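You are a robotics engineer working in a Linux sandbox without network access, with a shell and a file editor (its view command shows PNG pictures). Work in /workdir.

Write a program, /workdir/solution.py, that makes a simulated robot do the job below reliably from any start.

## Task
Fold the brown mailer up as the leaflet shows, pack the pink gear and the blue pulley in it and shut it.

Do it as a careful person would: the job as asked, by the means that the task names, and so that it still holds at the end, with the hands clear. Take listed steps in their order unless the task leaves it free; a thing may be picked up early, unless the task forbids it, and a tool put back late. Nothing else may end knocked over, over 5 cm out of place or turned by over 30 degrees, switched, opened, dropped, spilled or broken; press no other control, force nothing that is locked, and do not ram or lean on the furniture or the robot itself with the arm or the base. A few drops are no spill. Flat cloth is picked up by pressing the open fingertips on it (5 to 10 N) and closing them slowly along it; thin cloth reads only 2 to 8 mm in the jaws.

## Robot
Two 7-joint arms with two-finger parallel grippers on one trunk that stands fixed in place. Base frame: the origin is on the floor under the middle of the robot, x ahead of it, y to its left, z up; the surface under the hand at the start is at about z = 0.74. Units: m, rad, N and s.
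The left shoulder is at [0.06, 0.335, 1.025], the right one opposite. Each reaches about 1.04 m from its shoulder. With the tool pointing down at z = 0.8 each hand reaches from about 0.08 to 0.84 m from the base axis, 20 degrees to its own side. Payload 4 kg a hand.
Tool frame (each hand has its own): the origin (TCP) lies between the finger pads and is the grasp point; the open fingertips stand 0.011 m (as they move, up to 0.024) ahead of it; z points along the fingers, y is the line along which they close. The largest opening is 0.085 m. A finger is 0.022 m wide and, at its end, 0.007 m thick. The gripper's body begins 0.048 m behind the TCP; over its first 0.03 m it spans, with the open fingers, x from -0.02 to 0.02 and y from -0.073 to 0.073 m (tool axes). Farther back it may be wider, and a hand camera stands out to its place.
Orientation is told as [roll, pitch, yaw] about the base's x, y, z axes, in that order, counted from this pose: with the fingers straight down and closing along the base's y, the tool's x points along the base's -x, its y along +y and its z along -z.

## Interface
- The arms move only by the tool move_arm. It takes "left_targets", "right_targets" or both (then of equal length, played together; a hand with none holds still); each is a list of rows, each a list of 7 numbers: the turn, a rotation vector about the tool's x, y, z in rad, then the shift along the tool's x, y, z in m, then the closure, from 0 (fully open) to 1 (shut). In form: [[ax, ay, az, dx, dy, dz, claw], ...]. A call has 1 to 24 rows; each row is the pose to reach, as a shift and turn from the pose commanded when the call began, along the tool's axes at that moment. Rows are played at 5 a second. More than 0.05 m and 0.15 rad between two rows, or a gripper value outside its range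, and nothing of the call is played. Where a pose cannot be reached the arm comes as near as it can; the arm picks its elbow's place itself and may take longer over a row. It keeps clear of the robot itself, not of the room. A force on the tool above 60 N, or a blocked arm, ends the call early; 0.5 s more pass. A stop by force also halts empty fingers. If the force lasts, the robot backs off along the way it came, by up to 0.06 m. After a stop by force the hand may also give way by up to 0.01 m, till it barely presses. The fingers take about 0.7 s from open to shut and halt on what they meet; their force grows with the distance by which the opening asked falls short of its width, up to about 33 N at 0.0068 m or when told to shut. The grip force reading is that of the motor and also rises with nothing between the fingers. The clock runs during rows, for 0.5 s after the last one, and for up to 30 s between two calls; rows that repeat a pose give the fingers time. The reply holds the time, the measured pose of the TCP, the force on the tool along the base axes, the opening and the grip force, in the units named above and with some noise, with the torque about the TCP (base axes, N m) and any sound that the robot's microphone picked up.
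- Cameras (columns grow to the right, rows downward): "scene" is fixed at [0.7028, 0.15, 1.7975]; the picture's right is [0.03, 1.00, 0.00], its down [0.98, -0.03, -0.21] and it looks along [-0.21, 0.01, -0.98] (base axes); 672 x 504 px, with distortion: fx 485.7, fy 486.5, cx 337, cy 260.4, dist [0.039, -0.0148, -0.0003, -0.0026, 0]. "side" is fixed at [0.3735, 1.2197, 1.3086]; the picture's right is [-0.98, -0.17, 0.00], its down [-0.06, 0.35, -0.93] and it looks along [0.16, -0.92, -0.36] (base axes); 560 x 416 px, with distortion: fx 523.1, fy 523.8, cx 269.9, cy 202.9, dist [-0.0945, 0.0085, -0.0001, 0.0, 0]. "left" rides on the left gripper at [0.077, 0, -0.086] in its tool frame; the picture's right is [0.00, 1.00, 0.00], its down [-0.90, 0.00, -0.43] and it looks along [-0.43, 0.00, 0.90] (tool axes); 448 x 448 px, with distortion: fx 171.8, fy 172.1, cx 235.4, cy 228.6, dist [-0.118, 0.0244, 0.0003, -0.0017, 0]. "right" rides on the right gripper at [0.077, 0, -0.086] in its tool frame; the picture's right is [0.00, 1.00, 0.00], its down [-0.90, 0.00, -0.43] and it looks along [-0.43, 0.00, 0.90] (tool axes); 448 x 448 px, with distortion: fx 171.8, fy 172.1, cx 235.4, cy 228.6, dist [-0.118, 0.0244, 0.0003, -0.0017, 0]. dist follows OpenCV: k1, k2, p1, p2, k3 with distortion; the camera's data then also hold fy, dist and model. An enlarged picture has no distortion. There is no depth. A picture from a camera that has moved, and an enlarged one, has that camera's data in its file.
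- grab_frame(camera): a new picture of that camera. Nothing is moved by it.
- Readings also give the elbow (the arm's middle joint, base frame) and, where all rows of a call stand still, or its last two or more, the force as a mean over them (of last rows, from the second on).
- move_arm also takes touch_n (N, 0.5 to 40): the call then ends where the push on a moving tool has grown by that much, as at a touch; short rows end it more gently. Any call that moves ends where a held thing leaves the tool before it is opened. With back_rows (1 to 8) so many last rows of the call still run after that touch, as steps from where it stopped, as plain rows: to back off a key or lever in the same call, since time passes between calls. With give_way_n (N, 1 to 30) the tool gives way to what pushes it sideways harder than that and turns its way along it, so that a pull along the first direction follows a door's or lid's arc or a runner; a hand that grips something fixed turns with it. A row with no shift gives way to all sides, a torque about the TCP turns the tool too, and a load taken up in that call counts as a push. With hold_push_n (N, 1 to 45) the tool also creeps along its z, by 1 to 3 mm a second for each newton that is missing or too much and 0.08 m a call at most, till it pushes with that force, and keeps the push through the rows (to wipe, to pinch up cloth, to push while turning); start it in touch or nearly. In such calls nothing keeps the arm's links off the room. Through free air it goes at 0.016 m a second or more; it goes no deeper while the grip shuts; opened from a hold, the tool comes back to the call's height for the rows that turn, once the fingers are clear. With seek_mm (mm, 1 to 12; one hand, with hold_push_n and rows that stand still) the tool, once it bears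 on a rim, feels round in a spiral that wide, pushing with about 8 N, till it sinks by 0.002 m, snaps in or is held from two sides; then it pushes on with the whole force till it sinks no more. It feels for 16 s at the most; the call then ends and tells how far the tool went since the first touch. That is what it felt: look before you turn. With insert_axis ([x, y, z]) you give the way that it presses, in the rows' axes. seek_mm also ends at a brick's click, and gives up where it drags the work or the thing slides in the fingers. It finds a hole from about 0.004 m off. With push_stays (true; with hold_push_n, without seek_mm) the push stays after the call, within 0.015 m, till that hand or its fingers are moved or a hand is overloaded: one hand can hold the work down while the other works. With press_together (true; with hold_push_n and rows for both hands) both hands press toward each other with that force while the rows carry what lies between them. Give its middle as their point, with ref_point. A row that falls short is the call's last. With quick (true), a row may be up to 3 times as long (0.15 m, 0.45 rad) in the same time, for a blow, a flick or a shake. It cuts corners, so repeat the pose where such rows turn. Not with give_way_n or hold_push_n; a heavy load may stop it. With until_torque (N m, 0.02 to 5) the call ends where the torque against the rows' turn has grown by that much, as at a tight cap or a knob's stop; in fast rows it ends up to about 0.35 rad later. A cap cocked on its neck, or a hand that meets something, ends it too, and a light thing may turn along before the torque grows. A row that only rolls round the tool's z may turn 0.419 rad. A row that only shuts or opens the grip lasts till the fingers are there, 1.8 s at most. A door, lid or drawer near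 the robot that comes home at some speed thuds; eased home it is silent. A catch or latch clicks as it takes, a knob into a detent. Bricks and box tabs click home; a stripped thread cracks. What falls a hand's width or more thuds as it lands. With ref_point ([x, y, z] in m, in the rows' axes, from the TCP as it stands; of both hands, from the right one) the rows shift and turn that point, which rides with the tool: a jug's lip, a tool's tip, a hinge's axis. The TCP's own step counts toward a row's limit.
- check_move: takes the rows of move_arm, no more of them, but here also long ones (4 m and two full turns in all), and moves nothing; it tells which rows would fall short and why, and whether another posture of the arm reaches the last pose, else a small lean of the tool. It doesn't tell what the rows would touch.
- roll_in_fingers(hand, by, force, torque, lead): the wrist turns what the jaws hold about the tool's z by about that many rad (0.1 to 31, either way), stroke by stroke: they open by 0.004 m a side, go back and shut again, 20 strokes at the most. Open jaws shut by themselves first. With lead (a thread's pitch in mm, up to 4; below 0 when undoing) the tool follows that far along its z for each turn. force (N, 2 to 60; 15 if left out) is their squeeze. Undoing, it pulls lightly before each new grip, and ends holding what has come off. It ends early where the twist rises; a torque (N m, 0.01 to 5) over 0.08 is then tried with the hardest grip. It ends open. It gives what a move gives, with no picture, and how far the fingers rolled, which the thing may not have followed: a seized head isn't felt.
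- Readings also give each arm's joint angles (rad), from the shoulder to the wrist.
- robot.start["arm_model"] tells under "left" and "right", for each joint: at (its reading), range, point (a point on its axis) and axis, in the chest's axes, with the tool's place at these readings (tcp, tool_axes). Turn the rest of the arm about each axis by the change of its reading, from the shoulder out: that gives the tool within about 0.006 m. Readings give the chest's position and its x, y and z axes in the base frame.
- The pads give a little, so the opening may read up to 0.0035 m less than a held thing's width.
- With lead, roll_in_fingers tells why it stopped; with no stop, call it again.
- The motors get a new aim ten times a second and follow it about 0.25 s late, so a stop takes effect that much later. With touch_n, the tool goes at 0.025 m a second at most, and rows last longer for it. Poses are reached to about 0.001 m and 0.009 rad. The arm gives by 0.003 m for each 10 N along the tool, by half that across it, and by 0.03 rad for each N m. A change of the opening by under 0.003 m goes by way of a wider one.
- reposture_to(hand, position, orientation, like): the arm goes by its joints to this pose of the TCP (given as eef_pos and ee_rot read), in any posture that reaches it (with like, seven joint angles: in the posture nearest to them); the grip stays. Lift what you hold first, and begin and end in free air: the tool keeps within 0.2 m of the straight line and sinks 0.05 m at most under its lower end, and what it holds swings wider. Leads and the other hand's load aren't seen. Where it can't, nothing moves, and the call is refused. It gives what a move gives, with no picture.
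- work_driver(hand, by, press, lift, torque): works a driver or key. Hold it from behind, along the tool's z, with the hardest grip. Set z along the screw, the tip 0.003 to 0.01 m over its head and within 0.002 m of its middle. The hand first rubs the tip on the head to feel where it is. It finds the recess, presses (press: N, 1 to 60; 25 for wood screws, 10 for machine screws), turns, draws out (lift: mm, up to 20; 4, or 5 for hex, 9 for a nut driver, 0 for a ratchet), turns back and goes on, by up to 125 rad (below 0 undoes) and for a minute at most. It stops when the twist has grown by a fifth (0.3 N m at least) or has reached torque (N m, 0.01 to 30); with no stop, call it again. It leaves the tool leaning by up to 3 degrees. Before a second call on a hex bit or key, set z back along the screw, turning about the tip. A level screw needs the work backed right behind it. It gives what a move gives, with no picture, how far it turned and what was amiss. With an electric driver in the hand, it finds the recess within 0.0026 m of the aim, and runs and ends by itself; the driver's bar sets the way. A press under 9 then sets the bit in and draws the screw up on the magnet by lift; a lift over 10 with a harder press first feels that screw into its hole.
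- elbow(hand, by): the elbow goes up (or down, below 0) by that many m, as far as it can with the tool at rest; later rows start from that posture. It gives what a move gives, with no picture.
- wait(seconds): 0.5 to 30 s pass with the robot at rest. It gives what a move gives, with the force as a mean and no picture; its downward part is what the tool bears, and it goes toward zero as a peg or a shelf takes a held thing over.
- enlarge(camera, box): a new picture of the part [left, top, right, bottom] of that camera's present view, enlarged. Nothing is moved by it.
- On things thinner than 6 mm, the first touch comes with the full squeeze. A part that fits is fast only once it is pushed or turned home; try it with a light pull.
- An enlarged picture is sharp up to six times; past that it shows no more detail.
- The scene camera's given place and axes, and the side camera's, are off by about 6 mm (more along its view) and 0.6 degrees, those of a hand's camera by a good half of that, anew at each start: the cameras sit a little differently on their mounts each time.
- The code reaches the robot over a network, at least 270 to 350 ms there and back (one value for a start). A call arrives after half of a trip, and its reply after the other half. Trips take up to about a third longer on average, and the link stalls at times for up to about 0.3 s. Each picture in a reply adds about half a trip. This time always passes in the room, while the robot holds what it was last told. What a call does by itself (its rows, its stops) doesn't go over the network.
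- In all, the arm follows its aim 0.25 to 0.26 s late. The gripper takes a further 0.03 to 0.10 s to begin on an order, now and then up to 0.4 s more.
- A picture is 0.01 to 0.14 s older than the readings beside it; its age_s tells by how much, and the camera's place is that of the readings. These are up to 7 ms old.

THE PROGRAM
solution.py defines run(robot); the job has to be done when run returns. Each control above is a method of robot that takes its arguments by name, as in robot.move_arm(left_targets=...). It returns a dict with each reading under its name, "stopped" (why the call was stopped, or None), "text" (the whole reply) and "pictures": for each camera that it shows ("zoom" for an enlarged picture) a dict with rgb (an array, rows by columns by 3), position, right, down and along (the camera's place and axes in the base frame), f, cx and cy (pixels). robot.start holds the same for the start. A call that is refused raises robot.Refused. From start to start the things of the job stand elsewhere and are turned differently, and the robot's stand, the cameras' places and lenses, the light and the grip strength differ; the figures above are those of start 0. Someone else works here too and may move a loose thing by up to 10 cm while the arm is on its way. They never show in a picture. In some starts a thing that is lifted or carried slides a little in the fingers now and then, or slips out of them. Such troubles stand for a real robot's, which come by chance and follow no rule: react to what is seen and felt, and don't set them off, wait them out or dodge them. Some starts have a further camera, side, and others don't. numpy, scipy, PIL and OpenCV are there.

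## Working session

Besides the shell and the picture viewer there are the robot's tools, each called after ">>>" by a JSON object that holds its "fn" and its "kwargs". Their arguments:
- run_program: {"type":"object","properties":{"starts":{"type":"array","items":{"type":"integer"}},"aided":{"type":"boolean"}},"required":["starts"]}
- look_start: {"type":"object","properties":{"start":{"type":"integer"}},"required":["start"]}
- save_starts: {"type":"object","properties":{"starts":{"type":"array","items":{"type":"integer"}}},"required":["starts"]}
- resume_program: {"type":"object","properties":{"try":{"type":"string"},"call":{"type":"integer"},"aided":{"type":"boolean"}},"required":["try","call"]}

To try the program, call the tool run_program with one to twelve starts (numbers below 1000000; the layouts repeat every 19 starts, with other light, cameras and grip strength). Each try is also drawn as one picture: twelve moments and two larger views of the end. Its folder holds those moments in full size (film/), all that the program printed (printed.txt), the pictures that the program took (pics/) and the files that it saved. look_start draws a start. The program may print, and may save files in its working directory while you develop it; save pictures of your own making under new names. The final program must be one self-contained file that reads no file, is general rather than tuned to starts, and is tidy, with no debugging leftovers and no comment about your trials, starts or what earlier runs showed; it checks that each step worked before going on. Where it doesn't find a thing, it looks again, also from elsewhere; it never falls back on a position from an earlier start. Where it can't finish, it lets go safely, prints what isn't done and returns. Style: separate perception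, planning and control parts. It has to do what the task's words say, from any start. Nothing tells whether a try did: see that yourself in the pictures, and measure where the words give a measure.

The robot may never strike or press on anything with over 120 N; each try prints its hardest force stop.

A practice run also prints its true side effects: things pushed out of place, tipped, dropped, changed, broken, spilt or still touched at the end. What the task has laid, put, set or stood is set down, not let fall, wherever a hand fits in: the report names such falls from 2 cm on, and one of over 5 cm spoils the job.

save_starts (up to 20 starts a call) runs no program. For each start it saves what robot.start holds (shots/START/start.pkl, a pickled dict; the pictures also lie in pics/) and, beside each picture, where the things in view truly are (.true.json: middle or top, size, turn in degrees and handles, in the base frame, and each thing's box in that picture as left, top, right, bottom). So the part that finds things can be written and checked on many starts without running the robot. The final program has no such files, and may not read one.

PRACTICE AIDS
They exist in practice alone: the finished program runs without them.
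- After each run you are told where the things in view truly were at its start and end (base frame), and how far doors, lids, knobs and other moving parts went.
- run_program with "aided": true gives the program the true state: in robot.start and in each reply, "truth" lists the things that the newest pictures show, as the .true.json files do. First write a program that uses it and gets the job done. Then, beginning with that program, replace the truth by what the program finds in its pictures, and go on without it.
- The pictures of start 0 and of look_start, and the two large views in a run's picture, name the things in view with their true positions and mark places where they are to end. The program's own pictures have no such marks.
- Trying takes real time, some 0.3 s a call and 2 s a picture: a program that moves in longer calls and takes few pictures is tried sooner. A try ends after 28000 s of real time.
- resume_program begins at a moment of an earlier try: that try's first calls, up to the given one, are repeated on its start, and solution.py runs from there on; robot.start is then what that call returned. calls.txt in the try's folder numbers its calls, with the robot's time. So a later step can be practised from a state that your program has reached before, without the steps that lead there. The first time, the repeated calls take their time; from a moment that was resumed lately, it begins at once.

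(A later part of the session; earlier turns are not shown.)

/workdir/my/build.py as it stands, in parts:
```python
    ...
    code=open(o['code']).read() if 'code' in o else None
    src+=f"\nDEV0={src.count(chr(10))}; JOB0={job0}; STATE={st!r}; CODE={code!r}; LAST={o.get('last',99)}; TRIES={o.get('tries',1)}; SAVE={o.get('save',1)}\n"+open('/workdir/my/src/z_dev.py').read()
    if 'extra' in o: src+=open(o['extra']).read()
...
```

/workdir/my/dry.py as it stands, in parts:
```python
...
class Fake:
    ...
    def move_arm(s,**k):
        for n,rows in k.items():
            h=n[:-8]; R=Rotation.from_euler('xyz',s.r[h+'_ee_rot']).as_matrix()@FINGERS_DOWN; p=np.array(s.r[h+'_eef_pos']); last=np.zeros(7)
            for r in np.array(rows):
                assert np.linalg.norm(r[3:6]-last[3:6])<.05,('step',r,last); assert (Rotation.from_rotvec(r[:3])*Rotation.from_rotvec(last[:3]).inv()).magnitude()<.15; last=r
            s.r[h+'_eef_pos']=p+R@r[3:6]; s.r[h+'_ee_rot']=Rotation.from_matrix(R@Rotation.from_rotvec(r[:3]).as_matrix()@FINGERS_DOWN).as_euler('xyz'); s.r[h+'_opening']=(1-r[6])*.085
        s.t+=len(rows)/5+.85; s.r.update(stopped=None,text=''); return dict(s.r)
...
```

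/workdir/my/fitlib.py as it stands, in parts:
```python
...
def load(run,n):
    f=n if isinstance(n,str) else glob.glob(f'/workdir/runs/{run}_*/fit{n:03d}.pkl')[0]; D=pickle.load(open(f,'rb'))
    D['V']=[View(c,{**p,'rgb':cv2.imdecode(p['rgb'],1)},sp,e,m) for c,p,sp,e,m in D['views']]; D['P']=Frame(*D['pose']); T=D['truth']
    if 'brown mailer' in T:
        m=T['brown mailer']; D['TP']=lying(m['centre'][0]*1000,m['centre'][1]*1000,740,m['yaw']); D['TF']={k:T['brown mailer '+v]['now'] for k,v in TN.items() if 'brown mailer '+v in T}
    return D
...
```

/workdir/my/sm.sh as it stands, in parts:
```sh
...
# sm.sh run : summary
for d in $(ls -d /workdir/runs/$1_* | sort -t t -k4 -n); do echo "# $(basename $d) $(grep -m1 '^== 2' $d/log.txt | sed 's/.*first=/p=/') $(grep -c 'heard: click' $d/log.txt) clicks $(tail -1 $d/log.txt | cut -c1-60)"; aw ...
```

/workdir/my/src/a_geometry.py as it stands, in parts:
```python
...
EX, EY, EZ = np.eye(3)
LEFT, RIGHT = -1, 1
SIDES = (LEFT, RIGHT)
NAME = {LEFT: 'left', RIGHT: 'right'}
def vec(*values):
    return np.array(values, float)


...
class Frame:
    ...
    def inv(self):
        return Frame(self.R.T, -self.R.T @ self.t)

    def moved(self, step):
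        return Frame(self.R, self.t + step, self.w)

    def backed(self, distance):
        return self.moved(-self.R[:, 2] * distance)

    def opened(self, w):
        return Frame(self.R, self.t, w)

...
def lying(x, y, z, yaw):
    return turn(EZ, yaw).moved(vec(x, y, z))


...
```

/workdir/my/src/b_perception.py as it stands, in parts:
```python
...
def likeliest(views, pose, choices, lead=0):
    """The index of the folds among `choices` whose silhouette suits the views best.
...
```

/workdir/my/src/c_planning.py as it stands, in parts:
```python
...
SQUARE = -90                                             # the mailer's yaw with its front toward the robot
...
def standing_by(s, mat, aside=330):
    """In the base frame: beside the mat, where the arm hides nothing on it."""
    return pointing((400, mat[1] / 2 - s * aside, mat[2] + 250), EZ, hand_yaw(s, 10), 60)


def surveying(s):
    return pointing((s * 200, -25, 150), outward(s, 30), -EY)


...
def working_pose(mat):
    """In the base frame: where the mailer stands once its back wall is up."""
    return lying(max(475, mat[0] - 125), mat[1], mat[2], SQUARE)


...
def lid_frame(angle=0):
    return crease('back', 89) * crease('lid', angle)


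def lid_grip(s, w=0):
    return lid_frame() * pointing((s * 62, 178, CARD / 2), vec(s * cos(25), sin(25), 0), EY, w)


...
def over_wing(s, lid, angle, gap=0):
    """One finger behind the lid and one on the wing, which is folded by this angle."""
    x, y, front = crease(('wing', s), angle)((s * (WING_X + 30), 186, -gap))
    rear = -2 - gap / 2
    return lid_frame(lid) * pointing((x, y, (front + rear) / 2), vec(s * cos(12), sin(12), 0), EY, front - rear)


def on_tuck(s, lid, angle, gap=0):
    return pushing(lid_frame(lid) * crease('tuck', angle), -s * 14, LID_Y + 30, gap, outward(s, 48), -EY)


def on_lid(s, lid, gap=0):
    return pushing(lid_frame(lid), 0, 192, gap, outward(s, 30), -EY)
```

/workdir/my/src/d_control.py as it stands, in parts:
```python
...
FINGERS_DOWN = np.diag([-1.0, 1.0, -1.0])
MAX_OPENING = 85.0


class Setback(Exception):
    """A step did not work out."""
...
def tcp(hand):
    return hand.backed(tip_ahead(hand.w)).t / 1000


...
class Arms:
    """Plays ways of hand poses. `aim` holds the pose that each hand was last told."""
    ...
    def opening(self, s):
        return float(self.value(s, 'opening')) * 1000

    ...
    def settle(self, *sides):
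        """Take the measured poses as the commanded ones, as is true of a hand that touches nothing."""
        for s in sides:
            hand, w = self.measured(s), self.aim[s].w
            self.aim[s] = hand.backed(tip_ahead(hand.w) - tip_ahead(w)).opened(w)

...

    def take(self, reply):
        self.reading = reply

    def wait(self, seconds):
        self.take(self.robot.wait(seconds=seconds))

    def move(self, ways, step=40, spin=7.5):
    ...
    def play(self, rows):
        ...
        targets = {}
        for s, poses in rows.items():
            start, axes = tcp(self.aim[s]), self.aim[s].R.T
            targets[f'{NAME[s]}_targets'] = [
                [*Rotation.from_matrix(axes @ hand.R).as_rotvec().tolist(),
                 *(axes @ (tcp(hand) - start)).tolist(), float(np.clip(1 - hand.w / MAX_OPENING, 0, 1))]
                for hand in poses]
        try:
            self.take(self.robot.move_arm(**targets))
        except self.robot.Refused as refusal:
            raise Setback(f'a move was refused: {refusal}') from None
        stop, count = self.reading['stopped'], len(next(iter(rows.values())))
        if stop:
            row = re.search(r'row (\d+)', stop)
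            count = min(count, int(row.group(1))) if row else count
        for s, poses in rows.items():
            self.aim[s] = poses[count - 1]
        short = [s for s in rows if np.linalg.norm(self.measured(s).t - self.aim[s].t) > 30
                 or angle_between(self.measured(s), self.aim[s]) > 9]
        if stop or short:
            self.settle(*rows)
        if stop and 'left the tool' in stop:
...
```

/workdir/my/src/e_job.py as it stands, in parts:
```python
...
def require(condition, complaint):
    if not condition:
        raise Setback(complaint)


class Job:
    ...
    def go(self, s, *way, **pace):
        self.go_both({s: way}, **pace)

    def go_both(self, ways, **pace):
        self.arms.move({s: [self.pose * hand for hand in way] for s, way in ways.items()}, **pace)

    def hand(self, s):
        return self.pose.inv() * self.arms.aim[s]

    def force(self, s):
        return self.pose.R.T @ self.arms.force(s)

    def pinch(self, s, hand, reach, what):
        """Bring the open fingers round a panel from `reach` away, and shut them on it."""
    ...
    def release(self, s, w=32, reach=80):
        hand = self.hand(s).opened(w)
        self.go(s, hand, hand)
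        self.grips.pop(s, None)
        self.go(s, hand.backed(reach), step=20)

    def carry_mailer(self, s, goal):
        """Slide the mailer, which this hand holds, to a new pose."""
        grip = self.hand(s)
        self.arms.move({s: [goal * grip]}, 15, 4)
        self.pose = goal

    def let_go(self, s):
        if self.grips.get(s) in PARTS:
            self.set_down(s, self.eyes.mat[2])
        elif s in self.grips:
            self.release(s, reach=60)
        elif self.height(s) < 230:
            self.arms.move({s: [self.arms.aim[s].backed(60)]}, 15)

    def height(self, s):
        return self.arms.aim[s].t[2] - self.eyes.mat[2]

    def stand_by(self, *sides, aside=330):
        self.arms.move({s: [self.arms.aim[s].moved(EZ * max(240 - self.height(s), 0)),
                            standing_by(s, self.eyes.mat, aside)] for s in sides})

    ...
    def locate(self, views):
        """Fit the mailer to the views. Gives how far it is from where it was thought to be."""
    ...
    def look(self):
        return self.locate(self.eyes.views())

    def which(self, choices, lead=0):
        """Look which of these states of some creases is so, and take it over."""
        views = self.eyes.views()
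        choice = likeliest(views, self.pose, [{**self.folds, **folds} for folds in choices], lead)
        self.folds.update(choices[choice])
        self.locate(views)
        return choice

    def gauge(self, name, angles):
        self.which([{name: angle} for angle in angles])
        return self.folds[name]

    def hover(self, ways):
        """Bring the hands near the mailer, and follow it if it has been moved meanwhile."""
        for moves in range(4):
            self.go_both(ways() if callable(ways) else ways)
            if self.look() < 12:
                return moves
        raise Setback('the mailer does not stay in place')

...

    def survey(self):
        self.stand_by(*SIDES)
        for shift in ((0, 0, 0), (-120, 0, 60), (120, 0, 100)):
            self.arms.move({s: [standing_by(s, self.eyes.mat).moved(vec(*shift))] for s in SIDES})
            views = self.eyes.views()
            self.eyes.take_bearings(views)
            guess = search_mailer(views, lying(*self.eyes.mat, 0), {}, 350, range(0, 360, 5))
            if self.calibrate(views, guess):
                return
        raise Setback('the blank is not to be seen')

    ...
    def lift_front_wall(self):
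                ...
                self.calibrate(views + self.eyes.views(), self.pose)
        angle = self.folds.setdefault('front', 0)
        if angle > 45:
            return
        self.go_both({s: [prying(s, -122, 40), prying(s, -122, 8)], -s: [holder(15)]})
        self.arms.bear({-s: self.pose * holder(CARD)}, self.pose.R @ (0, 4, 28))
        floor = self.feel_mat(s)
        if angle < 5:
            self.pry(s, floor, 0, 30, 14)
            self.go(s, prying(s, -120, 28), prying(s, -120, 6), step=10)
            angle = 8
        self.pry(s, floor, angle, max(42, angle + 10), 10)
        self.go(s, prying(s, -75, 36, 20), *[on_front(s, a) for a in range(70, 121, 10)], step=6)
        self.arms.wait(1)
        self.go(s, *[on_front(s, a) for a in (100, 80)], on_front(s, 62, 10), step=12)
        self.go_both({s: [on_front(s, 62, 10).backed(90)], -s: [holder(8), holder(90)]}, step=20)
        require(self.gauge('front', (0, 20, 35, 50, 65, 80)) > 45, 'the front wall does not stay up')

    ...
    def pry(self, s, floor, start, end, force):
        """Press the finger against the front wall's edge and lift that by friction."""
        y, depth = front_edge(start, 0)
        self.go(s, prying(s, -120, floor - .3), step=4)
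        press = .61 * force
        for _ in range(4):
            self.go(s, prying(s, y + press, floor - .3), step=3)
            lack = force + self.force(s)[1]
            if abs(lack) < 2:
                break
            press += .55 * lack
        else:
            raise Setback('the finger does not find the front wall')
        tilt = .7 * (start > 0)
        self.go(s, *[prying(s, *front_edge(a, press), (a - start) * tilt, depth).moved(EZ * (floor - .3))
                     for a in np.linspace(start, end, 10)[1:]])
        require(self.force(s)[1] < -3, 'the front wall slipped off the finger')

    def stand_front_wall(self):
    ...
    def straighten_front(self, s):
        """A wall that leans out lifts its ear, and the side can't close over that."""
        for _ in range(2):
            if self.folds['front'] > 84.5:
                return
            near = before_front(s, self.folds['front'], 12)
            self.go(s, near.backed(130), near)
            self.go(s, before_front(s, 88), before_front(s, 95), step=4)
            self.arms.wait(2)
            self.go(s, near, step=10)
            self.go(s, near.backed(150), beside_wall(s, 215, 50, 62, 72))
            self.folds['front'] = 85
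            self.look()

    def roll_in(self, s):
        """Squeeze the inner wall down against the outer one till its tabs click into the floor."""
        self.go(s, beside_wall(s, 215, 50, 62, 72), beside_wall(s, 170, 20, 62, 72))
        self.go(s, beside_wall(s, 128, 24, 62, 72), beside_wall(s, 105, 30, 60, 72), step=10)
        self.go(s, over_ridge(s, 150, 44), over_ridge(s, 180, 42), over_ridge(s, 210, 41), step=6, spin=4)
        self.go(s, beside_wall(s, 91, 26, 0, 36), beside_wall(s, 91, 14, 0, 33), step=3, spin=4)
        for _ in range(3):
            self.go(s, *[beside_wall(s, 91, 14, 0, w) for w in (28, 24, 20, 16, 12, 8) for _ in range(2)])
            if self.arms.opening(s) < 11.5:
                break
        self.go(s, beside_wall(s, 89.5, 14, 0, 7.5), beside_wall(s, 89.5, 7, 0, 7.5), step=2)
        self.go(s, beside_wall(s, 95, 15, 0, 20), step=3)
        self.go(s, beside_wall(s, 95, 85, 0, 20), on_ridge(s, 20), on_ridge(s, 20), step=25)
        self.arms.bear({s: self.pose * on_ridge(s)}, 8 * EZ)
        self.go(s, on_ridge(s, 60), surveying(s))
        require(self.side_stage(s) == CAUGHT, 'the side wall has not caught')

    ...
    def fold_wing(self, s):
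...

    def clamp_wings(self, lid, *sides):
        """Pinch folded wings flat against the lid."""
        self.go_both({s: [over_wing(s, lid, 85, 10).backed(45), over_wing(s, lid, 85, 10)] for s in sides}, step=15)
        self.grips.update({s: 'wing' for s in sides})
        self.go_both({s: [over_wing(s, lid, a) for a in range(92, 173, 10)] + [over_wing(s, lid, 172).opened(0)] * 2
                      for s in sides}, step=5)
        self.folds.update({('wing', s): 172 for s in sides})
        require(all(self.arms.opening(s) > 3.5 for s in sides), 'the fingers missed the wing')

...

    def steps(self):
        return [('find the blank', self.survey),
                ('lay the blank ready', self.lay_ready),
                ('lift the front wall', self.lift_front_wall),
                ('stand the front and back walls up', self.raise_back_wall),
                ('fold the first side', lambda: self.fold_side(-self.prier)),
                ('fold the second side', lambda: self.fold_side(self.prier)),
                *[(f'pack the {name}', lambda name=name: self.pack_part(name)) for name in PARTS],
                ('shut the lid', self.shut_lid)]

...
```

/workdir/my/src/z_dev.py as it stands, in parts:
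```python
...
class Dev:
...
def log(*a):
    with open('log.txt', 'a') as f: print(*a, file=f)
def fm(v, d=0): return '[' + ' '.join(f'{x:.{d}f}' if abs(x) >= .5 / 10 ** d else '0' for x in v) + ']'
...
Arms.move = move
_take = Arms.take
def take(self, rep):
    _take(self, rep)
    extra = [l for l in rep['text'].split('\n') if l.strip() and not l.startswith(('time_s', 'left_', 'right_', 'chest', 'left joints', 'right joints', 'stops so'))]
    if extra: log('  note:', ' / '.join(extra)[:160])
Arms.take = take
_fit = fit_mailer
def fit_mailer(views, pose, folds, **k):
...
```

View /workdir/my/m1.png

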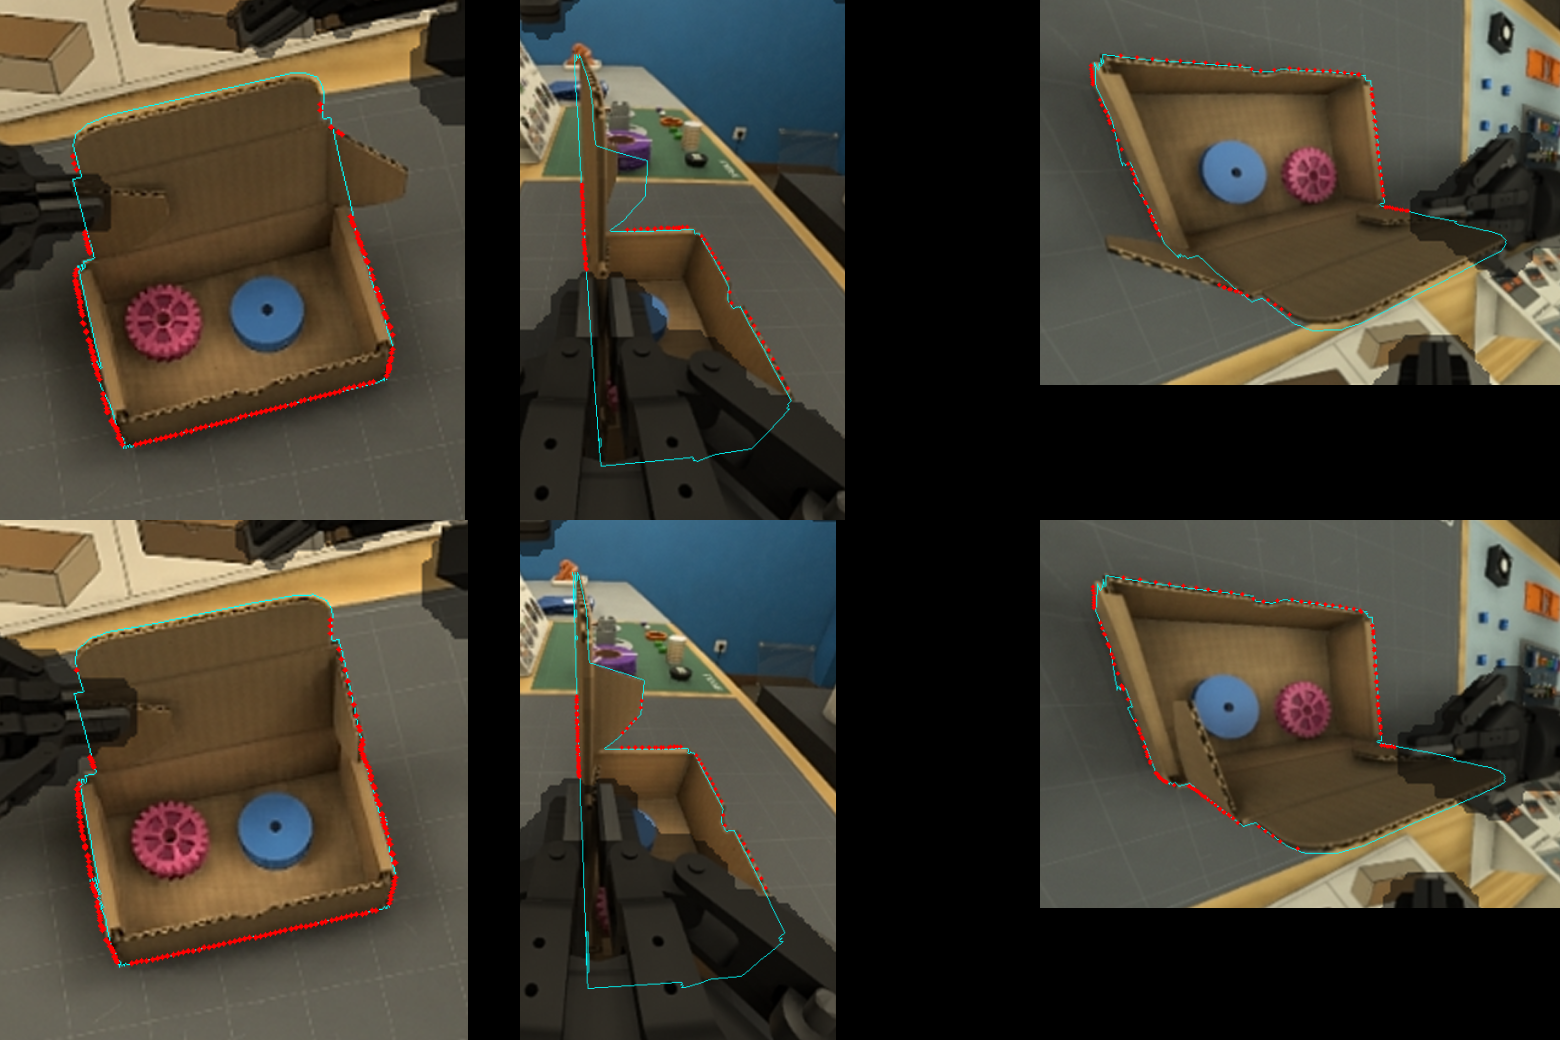

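```bash
cd /workdir/my && python3 - <<'E'
p='src/e_job.py'; s=open(p).read()
a=s.index("    def clamp_wings("); b=s.index("    def steps(self):")
s=s[:a]+'''    def clamp_wings(self, *sides):
        """Pinch folded wings flat against the lid."""
        def hands(*angles, gap=0):
            return {s: [over_wing(s, self.folds.get('lid', 0), a, gap) for a in angles] for s in sides}

        self.go_both({s: [hand.backed(60)] for s, (hand,) in hands(85, gap=10).items()})
        self.go_both(hands(85, gap=10), step=15)
        self.grips.update({s: 'wing' for s in sides})
        self.go_both(hands(*range(92, 173, 10)), step=5)
        self.go_both({s: [self.hand(s).opened(0)] * 2 for s in sides})
        self.folds.update({('wing', s): 172 for s in sides})
        require(all(self.arms.opening(s) > 3.5 for s in sides), 'the fingers missed the wing')

    def fold_wings(self, s):
        """Fold both wings in; hand s is left holding the lid, with its wing pinched against it."""
        if self.folds.get(('wing', -s), 0) > 60:
            self.clamp_wings(s, -s)
            self.release(-s, 36, 100)
            self.folds['wing', -s] = 90
        else:
            require(self.folds.get('lid', 0) < 15, 'a wing has stayed outside')
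            grip = lid_grip(-s, 70 if ('wing', -s) in self.folds else 36)
            self.hover({-s: [surveying(-s), grip.backed(110)], s: [surveying(s)]})
            self.pinch(-s, grip, 100, 'lid')
            self.fold_wing(s)
            self.clamp_wings(s)
            self.release(-s, 36, 90)
            self.fold_wing(-s)

    def lead_tuck_in(self, s):
        """Bend the tuck flap over and lower the lid till it is behind the front wall. A finger keeps it there."""
        lid, place = self.folds.get('lid', 0), working_pose(self.eyes.mat)
        self.go(-s, surveying(-s).moved(vec(-s * 80, 60, 90)))
        self.carry_mailer(s, lying(place.t[0], s * 60, place.t[2], SQUARE))
        self.go(-s, on_tuck(-s, lid, 0, 20).backed(70))
        require(self.gauge(('wing', -s), (87, 55, 30, 0)) > 70, 'a wing does not stay folded')
        grip = lid_frame(lid).inv() * self.hand(s)
        self.go(-s, on_tuck(-s, lid, 0, 20))
        self.go(-s, *[on_tuck(-s, lid, a) for a in range(0, 121, 15)], step=8)
        self.arms.wait(2)
        angles = [a for a in (10, 20, 30, 40, 50, 55, 60, 63, 67) if a > lid]
        self.go_both({-s: [on_tuck(-s, a, 120) for a in angles], s: [lid_frame(a) * grip for a in angles]},
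                     step=8, spin=4)
        self.folds.update({'lid': 67, 'tuck': 100, ('wing', s): 90})
        away = on_tuck(-s, 67, 100, 12)
        self.go(-s, on_tuck(-s, 67, 105, 3), away, away.moved(EZ * 55), on_lid(-s, 67, 20), step=12)
        self.go(-s, on_lid(-s, 67), step=6)
        self.release(s, 14, 42)
        self.go(s, self.hand(s).backed(40).moved(EZ * 40), surveying(s))
        self.look()

    def lid_angle(self):
        """Look how the lid stands while no hand is on it."""
        self.go_both({s: [surveying(s)] for s in SIDES})
        self.which([{'lid': 90, 'tuck': 90},
                    *[{'lid': lid, 'tuck': tuck} for lid in (0, 20, 40, 55, 70) for tuck in (0, 70)]])
        return self.folds['lid']

    def shut_lid(self):
        s = RIGHT if self.eyes.mat[1] > 0 else LEFT      # the hand that leads the lid
        lid = 0
        if ('wing', s) in self.folds:
            self.folds.update({('wing', k): min(self.folds.get(('wing', k), 0), 90) for k in SIDES})
            lid = self.lid_angle()
            self.gauge(('wing', -s), (87, 55, 30, 0))
        if lid < 58:
            self.fold_wings(s)
            self.lead_tuck_in(s)
        else:
            self.go(-s, on_lid(-s, lid, 30))
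        self.go(-s, *[on_lid(-s, a) for a in (75, 82, 88, 92, 96)], step=4)
        self.arms.wait(3)
        self.go(-s, on_lid(-s, 90, 60), step=10)
        require(self.lid_angle() > 82, 'the lid does not stay shut')

'''+s[b:]
open(p,'w').write(s)
E
for d in ../runs/063_* ../runs/062_start0 ../runs/060_start4 ../runs/059_start{0,1,3}; do echo "$(basename $d) $(grep -m1 '^== 1' $d/log.txt | sed 's/.*pose//') -> $(grep -m1 '^== 2' $d/log.txt | sed 's/.*first=/p=/') $(sed -n '/^== 2/,/^== 3/p' $d/log.txt | grep -o 'j7=[-0-9.]*' | sort | uniq | tr '\n' ' ')"; done; sed -n '/^== 2/,$p' ../runs/063_start6/log.txt | head -24 | cut -c1-170; sed -n '/^== 2/,$p' ../runs/063_start5/log.txt | head -8 | cut -c1-220;  sed -n '/^== 2/,$p' ../runs/063_start10/log.txt | head -8 | cut -c1-220
```

```text
063_start10  [700 11 740 126] mat[748 20 740] -> p=-1 pose [674 52 740 164] mat[748 20 740] j7=-3.05 j7=-3.06 
063_start11  [410 -60 740 -100] mat[452 -88 740] -> p=-1 pose [419 -57 740 -148] mat[452 -88 740] 
063_start3  [487 -82 740 -58] mat[500 -84 740] -> p=1 pose [454 -122 740 -27] mat[500 -84 740] 
063_start5  [450 -94 740 39] mat[448 -32 740] -> p=1 pose [426 -66 740 11] mat[448 -32 740] j7=-3.05 j7=-3.06 j7=2.96 j7=2.97 
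063_start6  [517 25 740 -161] mat[496 16 740] -> p=-1 pose [454 54 740 -162] mat[496 16 740] j7=2.96 j7=2.98 
063_start7  [616 18 740 -146] mat[548 12 740] -> p=-1 pose [496 44 740 -146] mat[548 12 740] 
063_start8  [347 -34 740 -54] mat[452 12 740] -> p=1 pose [404 -23 740 -27] mat[452 12 740] 
063_start9  [473 91 740 -165] mat[496 -40 740] -> p=-1 pose [463 -1 740 -165] mat[496 -40 740] 
062_start0  ->  
060_start4  ->  
059_start0  [482 -25 740 -23] mat[548 12 740] -> p=1 pose [482 -25 740 -23] mat[548 12 740] 
059_start1  [440 -29 740 -79] mat[496 -36 740] -> p=1 pose [448 -74 740 -25] mat[496 -36 740] 
059_start3  [487 -82 740 -58] mat[500 -84 740] -> p=1 pose [451 -123 740 -27] mat[500 -84 740] 
== 2 lift the front wall call 41 t=46 first=-1 pose [454 54 740 -162] mat[496 16 740]
46 lift_fron:277>hover:117 l[-27 -146 110] r[-30 7 95]
49 FIT lift_fron:277>hover:118 ag0.93 err[-1.3 -1.2 0.2]  |
52 FIT lift_fron:278>calibrate:150 ag0.98 err[-0.8 -0.4 0.3]  |
53 lift_fron:282 l[-27 -134 8] r[-31 5 19]
54 lift_fron:283 r[-29 7 7]F[4 4 23]
55 lift_fron:283 r[-29 7 7]F[2 3 25]
56 lift_fron:284>feel_mat:299 l[-27 -131 0]F[1 -1 4] rF[2 3 25]
57 lift_fron:286>pry:307 l[-27 -131 0] rF[2 4 24]
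58 lift_fron:286>pry:310 l[-26 -124 0]F[2 -13 5] rF[1 3 25]
59 lift_fron:286>pry:318 l[-26 -116 30]F[0 -14 3] rF[1 3 25] fw=29
60 lift_fron:287 l[-27 -131 6] rF[2 3 27] fw=9
61 lift_fron:289>pry:307 l[-26 -131 1] rF[1 3 25]
62 lift_fron:289>pry:310 l[-28 -123 0]F[0 -9 5] rF[1 3 25]
63 lift_fron:289>pry:318 l[-26 -99 28]F[0 -3 -2] rF[1 3 25] fw=46
!! SETBACK the front wall slipped off the finger
64 withdraw:576>let_go:76 l[-27 -122 85] rF[2 3 25] fw=19
65 withdraw:577>stand_by:82 l[-34 -288 250]w59.8 rF[3 5 26]
66 withdraw:576>let_go:76 r[-16 31 46] m[2 3 0]
68 withdraw:577>stand_by:82 r[167 341 250]w60.2 m[2 3 0]
70 lift_fron:273 l[-28 -145 110] r[-31 7 94] m[2 3 0]
73 FIT lift_fron:274>gauge:111 ag0.97 err[-0.8 0 0.1] front=18 |
74 lift_fron:282 l[-27 -133 7] r[-31 6 20]
75 lift_fron:283 r[-29 7 7]F[4 3 22]
== 2 lift the front wall call 65 t=78 first=1 pose [426 -66 740 11] mat[448 -32 740]
  note: right hand out of reach, approached as far as the arm can: row 22 (row 22: joint 6, 7 at its end (1 is at the shoulder); short by 0.007 m and 0.052 rad)
69 lift_fron:277>hover:117 l[56 52 88] r[-29 -115 97]j7=-3.06
!! SETBACK the left hand fell short of its pose
70 withdraw:576>let_go:76 l[61 76 145]
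72 withdraw:577>stand_by:82 l[45 378 252]w60.1
73 withdraw:576>let_go:76 r[-30 -123 156]j7=-3.06
  note: right hand out of reach, approached as far as the arm can: row 1 (row 1: joint 6, 7 at its end (1 is at the shoulder); short by 0.019 m and 0.0 rad)
== 2 lift the front wall call 54 t=61 first=-1 pose [674 52 740 164] mat[748 20 740]
  note: left hand out of reach, approached as far as the arm can: row 10 (row 10: joint 7 at its end (1 is at the shoulder); short by 0.007 m and 0.035 rad)
58 lift_fron:277>hover:117 l[96 -67 85]j7=-3.06j56=-1.6,1.90 r[-95 89 81] m[3 5 0]
!! SETBACK the left hand fell short of its pose
59 withdraw:576>let_go:76 l[102 -80 143]j7=-3.06 m[3 5 0]
  note: left hand out of reach, approached as far as the arm can: row 1 (row 1: joint 7 at its end (1 is at the shoulder); short by 0.032 m and 0.017 rad)
60 withdraw:577>stand_by:82 l[102 -80 142]j7=-3.06 m[3 5 0]
61 withdraw:576>let_go:76 r[-102 111 138] m[3 5 0]
```

```bash
cd /workdir/my && for s in 5 10; do sed -n '/^== 1/,/^== 2/p' ../runs/063_start$s/log.txt | cut -c1-150; done; head -c 1500 ../runs/063_start5/calls.txt | tail -5
```

```text
== 1 lay the blank ready call 5 t=3 first=1 pose [450 -94 740 39] mat[448 -32 740]
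8 FIT lay_ready:235 ag1.00 err[1.9 1.9 0.4]  |
15 park:198>pick_up:166 l[156 304 68]w74.3 m[2 2 0]
19 park:198>pick_up:174 l[157 308 4]w74.3 m[2 2 0]
20 park:198>pick_up:177 l[158 308 18]w48.8 m[2 2 0] gear[156 304 24]
21 lay_ready:239>park:200 l[315 152 16]w48.8 m[2 2 0] gear[312 147 22]
22 park:202>set_down:191 l[316 152 14]w48.8 m[2 2 0]
23 park:202>set_down:191 l[316 151 5]w48.8 m[2 2 0] gear[314 147 11]
24 park:202>set_down:193 l[316 153 73]w74.5 m[2 2 0] gear[314 147 8]
25 park:203>stand_by:82 l[215 348 253]w59.7 m[2 2 0]
32 park:198>pick_up:166 r[-45 -226 66]w74.6j7=-3.02 m[2 2 0]
36 park:198>pick_up:174 r[-45 -227 4]w74.6 m[2 2 0]
37 park:198>pick_up:177 r[-45 -225 18]w46.7j7=-2.97 m[2 2 0] pull[-49 -221 24]
38 lay_ready:239>park:200 r[-3 -246 18]w46.7j7=-3.06 m[2 2 0] pull[-8 -243 24]
39 park:202>set_down:191 r[-3 -246 15]w46.7j7=-3.05 m[2 2 0] pull[-7 -242 21]
40 park:202>set_down:191 r[-2 -245 6]w46.7j7=-3.05 m[2 2 0] pull[-7 -242 12]
41 park:202>set_down:193 r[-2 -246 72]w73.5j7=-3.06 m[2 2 0] pull[-7 -242 8]
42 park:203>stand_by:82 r[-197 -166 248]w61.0 m[2 2 0]
43 lay_ready:249 l[41 97 76] r[-46 -16 75] m[2 2 0]
46 FIT lay_ready:250 ag0.86 err[2.3 1.7 0.5]  |
47 lay_ready:253 l[43 97 21] r[-49 -15 19] m[2 2 0]
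48 lay_ready:254 l[44 98 4]F[1 0 7] r[-48 -15 4]F[-1 1 7]j56=-1.5,1.51 m[2 2 0]
49 lay_ready:256 l[59 129 4]F[1 -1 6] r[-31 17 4]F[-2 -4 6]j56=-1.6,1.49 m[14 27 0]
50 lay_ready:257 l[59 131 77] r[-29 20 75] m[15 27 1]
53 FIT lay_ready:259 ag0.88 err[1.8 1.8 0.5]  |
54 lay_ready:249 l[95 166 74] r[-104 -70 74] m[2 2 0]
57 FIT lay_ready:250 ag0.96 err[1.4 1.8 0.5]  |
58 lay_ready:253 l[98 166 19] r[-104 -71 19]
59 lay_ready:254 l[95 168 4]F[1 2 9] r[-104 -71 4]F[-1 0 6]
60 lay_ready:254 l[95 168 4]F[-1 -1 8] r[-104 -71 4]F[-1 1 8]
61 lay_ready:256 l[155 84 4]F[-2 2 7] r[-154 17 4]F[1 -5 9]j56=-1.5,1.45 m[-14 12 -29]
62 lay_ready:257 l[154 83 75] r[-152 19 75] m[-15 12 -29]
65 FIT lay_ready:259 ag0.96 err[-0.7 1.3 0.3]  |
== 2 lift the front wall call 65 t=78 first=1 pose [426 -66 740 11] mat[448 -32 740]
== 1 lay the blank ready call 5 t=4 first=1 pose [700 11 740 126] mat[748 20 740]
8 FIT lay_ready:235 ag0.95 err[0.3 2.9 0.2]  |
15 park:198>pick_up:166 l[226 -132 68]w74.2 m[0 3 0]
19 park:198>pick_up:174 l[229 -133 3]w74.2 m[0 3 0]
20 park:198>pick_up:177 l[227 -132 18]w48.8 m[0 3 0] gear[229 -134 23]
21 lay_ready:239>park:200 l[161 -229 16]w48.8 m[0 3 0] gear[162 -230 22]
22 park:202>set_down:191 l[161 -228 13]w48.8 m[0 3 0] gear[161 -229 19]
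23 park:202>set_down:191 l[161 -228 6]w48.8 m[0 3 0] gear[162 -229 11]
24 park:202>set_down:193 l[161 -227 74]w73.7 m[0 3 0] gear[162 -230 8]
25 park:203>stand_by:82 l[440 51 251]w60.6 m[0 3 0]
29 lay_ready:249 l[60 1 74]j7=-3.05j56=-1.5,1.65 r[-56 84 79] m[0 3 0]
32 FIT lay_ready:250 ag0.88 err[-1.3 3.4 0.2]  |
33 lay_ready:253 l[60 1 21]j7=-3.00j56=-1.6,1.58 r[-55 83 23] m[-1 3 0]
34 lay_ready:254 l[60 1 4]F[1 0 6]j7=-2.98j56=-1.6,1.56 r[-57 85 5]F[1 0 3] m[-1 3 0]
35 lay_ready:254 l[60 1 4]F[-1 0 4]j7=-2.98j56=-1.6,1.55 r[-57 85 4]F[0 1 7] m[-1 3 0]
36 lay_ready:254 l[60 1 4]F[0 -1 7]j7=-2.97j56=-1.6,1.55 r[-57 85 4]F[1 -1 5] m[-1 3 0]
37 lay_ready:254 l[60 1 4]F[-2 -1 7]j7=-2.97j56=-1.6,1.55 r[-57 85 4]F[0 -1 8] m[-1 3 0]
38 lay_ready:256 l[94 -13 4]F[-3 1 6]j56=-1.6,1.57 r[-25 71 4]F[-3 1 10] m[23 -8 1]
39 lay_ready:257 l[94 -15 75]j56=-1.5,1.66 r[-21 70 77] m[24 -8 1]
42 FIT lay_ready:259 ag0.90 err[-0.5 3.9 0.1]  |
43 lay_ready:249 l[101 -71 74]j56=-1.5,1.70 r[-95 170 77] m[-1 4 0]
46 FIT lay_ready:250 ag0.98 err[0 3.1 0.1]  |
47 lay_ready:253 l[101 -71 20]j56=-1.6,1.63 r[-93 170 21] m[0 3 0]
48 lay_ready:254 l[102 -70 4]F[1 1 5]j56=-1.6,1.60 r[-94 171 5]F[1 2 4] m[0 3 0]
49 lay_ready:254 l[102 -70 4]F[0 -1 6]j56=-1.6,1.60 r[-94 171 4]F[-1 2 8] m[0 3 0]
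50 lay_ready:256 l[160 61 4]F[1 -3 7]j56=-1.6,1.56 r[-153 36 2]F[-1 2 6] m[22 12 37]
51 lay_ready:257 l[159 62 75] r[-154 33 76] m[22 13 37]
54 FIT lay_ready:259 ag0.94 err[3.0 4.5 0.2]  |
== 2 lift the front wall call 54 t=61 first=-1 pose [674 52 740 164] mat[748 20 740]
72 95.8 s move_arm
73 98.2 s move_arm
74 100.1 s move_arm
75 101.5 s move_arm
76 104.0 s move
```

```bash
cd /workdir && python3 - <<'E'
import pickle,glob,numpy as np
np.set_printoptions(precision=2,suppress=True,linewidth=200)
for d in sorted(glob.glob('shots/*'),key=lambda x:int(x.split('/')[-1]) if x.split('/')[-1].isdigit() else -1):
    try: S=pickle.load(open(d+'/start.pkl','rb'))
    except Exception as e: continue
    print(d[6:],*[f"{np.array(S[h+'_joint angles'])} {np.array(S[h+'_eef_pos'])} {np.array(S[h+'_ee_rot'])[2]:.1f} |" for h in('left','right')])
print([ (j['range']) for j in S['arm_model']['left']['joints']] if 'joints' in S['arm_model']['left'] else S['arm_model']['left'])
E
```

```text
0 [-0.02  0.27 -0.57  1.51  0.14  1.41  2.59] [0.43 0.17 1.07] 0.0 | [-0.23  0.52 -0.87  1.36  0.39  1.45  2.52] [ 0.51 -0.2   1.05] 0.0 |
1 [-0.07  0.6  -0.73  1.41  0.41  1.28  2.44] [0.52 0.15 0.98] 0.0 | [-0.33  0.52 -0.97  1.4   0.43  1.44  2.51] [ 0.5  -0.21  1.05] 0.0 |
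2 [-0.19  0.46 -0.74  1.36  0.31  1.44  2.6 ] [0.5  0.21 1.06] 0.0 | [-0.45  0.47 -0.94  1.58  0.39  1.29  2.59] [ 0.48 -0.25  1.01] 0.0 |
3 [-0.04  0.57 -0.73  1.31  0.38  1.4   2.47] [0.52 0.15 1.02] 0.0 | [-0.78  0.65 -1.51  1.58  0.65  1.52  2.4 ] [ 0.46 -0.3   1.04] 0.0 |
4 [-0.09  0.3  -0.37  1.45  0.11  1.41  2.86] [0.48 0.25 1.07] 0.0 | [-0.1   0.34 -0.76  1.48  0.23  1.41  2.47] [ 0.43 -0.15  1.06] 0.0 |
5 [-0.02  0.31 -0.64  1.5   0.19  1.39  2.52] [0.43 0.15 1.06] 0.0 | [ 0.52  0.56  0.96  1.48 -0.46  1.35 -2.66] [ 0.54 -0.36  1.  ] 0.0 |
6 [-0.16  0.51 -0.69  1.51  0.33  1.24  2.57] [0.5  0.2  0.98] 0.0 | [-0.36  0.55 -0.98  1.51  0.46  1.33  2.48] [ 0.5  -0.22  1.01] 0.0 |
7 [-0.28  0.54 -0.96  1.36  0.43  1.46  2.48] [0.51 0.2  1.05] 0.0 | [ 0.01  0.35 -0.68  1.41  0.22  1.46  2.46] [ 0.44 -0.13  1.08] 0.0 |
8 [-0.12  0.48 -0.61  1.5   0.28  1.25  2.61] [0.5  0.2  0.99] 0.0 | [-0.63  0.52 -1.07  1.56  0.46  1.33  2.65] [ 0.49 -0.31  1.01] 0.0 |
9 [-0.43  0.59 -0.79  1.43  0.42  1.3   2.75] [0.54 0.31 0.98] 0.0 | [-0.16  0.58 -0.83  1.41  0.42  1.34  2.46] [ 0.51 -0.17  1.  ] 0.0 |
10 [-0.63  0.11  0.15  1.74 -0.02  1.29 -2.36] [0.31 0.57 1.05] 0.0 | [-0.47  0.53 -1.09  1.49  0.47  1.41  2.5 ] [ 0.49 -0.24  1.03] 0.0 |
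11 [ 0.11  0.54 -0.49  1.27  0.25  1.39  2.56] [0.53 0.14 1.02] 0.0 | [-0.4   0.49 -0.91  1.58  0.4   1.27  2.57] [ 0.49 -0.24  1.  ] 0.0 |
12 [ 0.32  0.39 -0.36  1.33  0.13  1.44  2.47] [0.45 0.09 1.07] 0.0 | [ 0.5   0.47  0.92  1.62 -0.39  1.25 -2.65] [ 0.5  -0.38  0.98] 0.0 |
13 [ 0.05  0.48 -0.46  1.36  0.21  1.35  2.62] [0.52 0.17 1.02] 0.0 | [-0.51  0.46 -0.96  1.62  0.39  1.27  2.62] [ 0.47 -0.27  1.01] 0.0 |
14 [-0.28  0.49 -0.82  1.49  0.36  1.32  2.57] [0.5  0.22 1.01] 0.0 | [-0.47  0.64 -1.    1.46  0.54  1.33  2.58] [ 0.53 -0.28  0.99] 0.0 |
15 [ 0.67  0.34 -0.13  1.53  0.04  1.28  2.33] [0.38 0.03 1.02] 0.0 | [ 0.56  0.53  1.01  1.46 -0.45  1.4  -2.67] [ 0.53 -0.36  1.02] 0.0 |
16 [ 0.08  0.54 -0.5   1.36  0.26  1.31  2.55] [0.52 0.15 1.  ] 0.0 | [-0.62  0.58 -1.34  1.46  0.57  1.53  2.44] [ 0.48 -0.26  1.06] 0.0 |
17 [ 0.38  0.4  -0.3   1.28  0.12  1.48  2.47] [0.45 0.07 1.08] 0.0 | [ 0.33  0.61  0.9   1.43 -0.48  1.33 -2.54] [ 0.55 -0.42  0.98] 0.0 |
18 [ 0.05  0.4  -0.67  1.46  0.25  1.37  2.41] [0.44 0.12 1.04] 0.0 | [-0.54  0.62 -1.3   1.48  0.6   1.49  2.38] [ 0.49 -0.24  1.04] 0.0 |
{'at': [0.05376, 0.39794, -0.66794, 1.45613, 0.24749, 1.37253, 2.4089], 'range': [[-3.05433, 3.05433], [-2.19911, 2.19911], [-3.05433, 3.05433], [0.03491, 2.53073], [-3.05433, 3.05433], [-2.04204, 2.04204], [-3.05433, 3.05433]], 'point': [[0.06, 0.33, -0.1284], [0.0603, 0.3354, 0.0], [0.1421, 0.3374, 0.1939], [0.2196, 0.3282, 0.3894], [0.3676, 0.1868, 0.3499], [0.4448, 0.1172, 0.329], [0.4447, 0.1171, 0.1616]], 'axis': [[0.0, 0.0, -1.0], [0.0537, 0.9986, 0.0], [0.387, -0.0208, 0.9218], [0.6123, 0.7533, -0.2401], [0.7291, -0.6554, -0.1969], [0.6685, 0.7437, 0.0], [0.0001, 0.0, -1.0]], 'slides': [False, False, False, False, False, False, False], 'tcp': [0.4447, 0.1171, 0.0195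], 'tool_axes': [[-1.0, -0.0005, -0.0001], [-0.0005, 1.0, 0.0], [0.0001, 0.0, -1.0]]}
```

```bash
cd /workdir/my && python3 - <<'E'
p='src/d_control.py'; s=open(p).read()
s=s.replace("MAX_OPENING = 85.0\n","MAX_OPENING = 85.0\nPOSTURE = [-.65, .45, -1.1, 1.7, .42, 1.3, 2.45]         # elbow out, and most of the wrist's turn ahead\n")
s=s.replace('''    def take(self, reply):
        self.reading = reply

    def wait(self, seconds):
        self.take(self.robot.wait(seconds=seconds))
''','''    def call(self, control, **arguments):
        try:
            self.reading = control(**arguments)
        except self.robot.Refused as refusal:
            raise Setback(f'a move was refused: {refusal}') from None
        return self.reading['stopped']

    def wait(self, seconds):
        self.call(self.robot.wait, seconds=seconds)

    def reposture(self, s, hand):
        """Go to a pose through free air by the arm's joints, and end in its usual posture."""
        hand = hand.opened(self.aim[s].w)
        angles = Rotation.from_matrix(hand.R @ FINGERS_DOWN).as_euler('xyz')
        stop = self.call(self.robot.reposture_to, hand=NAME[s], position=tcp(hand).tolist(),
                         orientation=angles.tolist(), like=POSTURE)
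        self.aim[s] = hand
        if stop:
            self.settle(s)
            raise Setback(stop)
''')
s=s.replace('''        try:
            self.take(self.robot.move_arm(**targets))
        except self.robot.Refused as refusal:
            raise Setback(f'a move was refused: {refusal}') from None
        stop, count = self.reading['stopped'], len(next(iter(rows.values())))
''','''        stop, count = self.call(self.robot.move_arm, **targets), len(next(iter(rows.values())))
''')
open(p,'w').write(s)
p='src/z_dev.py'; s=open(p).read()
s=s.replace('''_take = Arms.take
def take(self, rep):
    _take(self, rep)
''','''_call = Arms.call
def call(self, control, **k):
    r = _call(self, control, **k); rep = self.reading
    if 'like' in k: log(f"{Dev.n} reposture {k['hand']}", fm(rep[k['hand'] + '_joint angles'], 2), fm((vec(*rep[k['hand'] + '_eef_pos']) - k['position']) * 1000, 1))
''').replace('''    if extra: log('  note:', ' / '.join(extra)[:160])
Arms.take = take''','''    if extra: log('  note:', ' / '.join(extra)[:160])
    return r
Arms.call = call''')
open(p,'w').write(s)
p='src/e_job.py'; s=open(p).read()
s=s.replace('''    def survey(self):
        self.stand_by(*SIDES)
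''','''    def survey(self):
        for s in SIDES:
            self.arms.reposture(s, standing_by(s, self.eyes.mat))
''')
s=s.replace('''        for _ in range(3):
            for s in list(hindered):
                try:
                    self.let_go(s)
                    self.stand_by(s)
                    hindered.remove(s)
''','''        for turn_number in range(3):
            for s in list(hindered):
                try:
                    self.let_go(s)
                    if turn_number == 0 or self.height(s) < 130:
                        self.stand_by(s)
                    self.arms.reposture(s, standing_by(s, self.eyes.mat))
                    hindered.remove(s)
''')
s=s.replace('''            self.pry(s, floor, 0, 30, 14)
''','''            self.pry(s, floor, 0, 30, 14)
            require(self.force(s)[1] < -3, 'the front wall slipped off the finger')
''').replace('''                     for a in np.linspace(start, end, 10)[1:]])
        require(self.force(s)[1] < -3, 'the front wall slipped off the finger')
''','''                     for a in np.linspace(start, end, 10)[1:]])
''')
s=s.replace('''        choice = likeliest(views, self.pose, [{**self.folds, **folds} for folds in choices], lead)
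        self.folds.update(choices[choice])
        self.locate(views)
        return choice
''','''        for _ in range(2):
            choice = likeliest(views, self.pose, [{**self.folds, **folds} for folds in choices], lead)
            self.folds.update(choices[choice])
            if self.locate(views) < 6:
                break
        return choice
''')
open(p,'w').write(s)
E
python3 build.py tries=3 save=1
```

```text
(no output)
```

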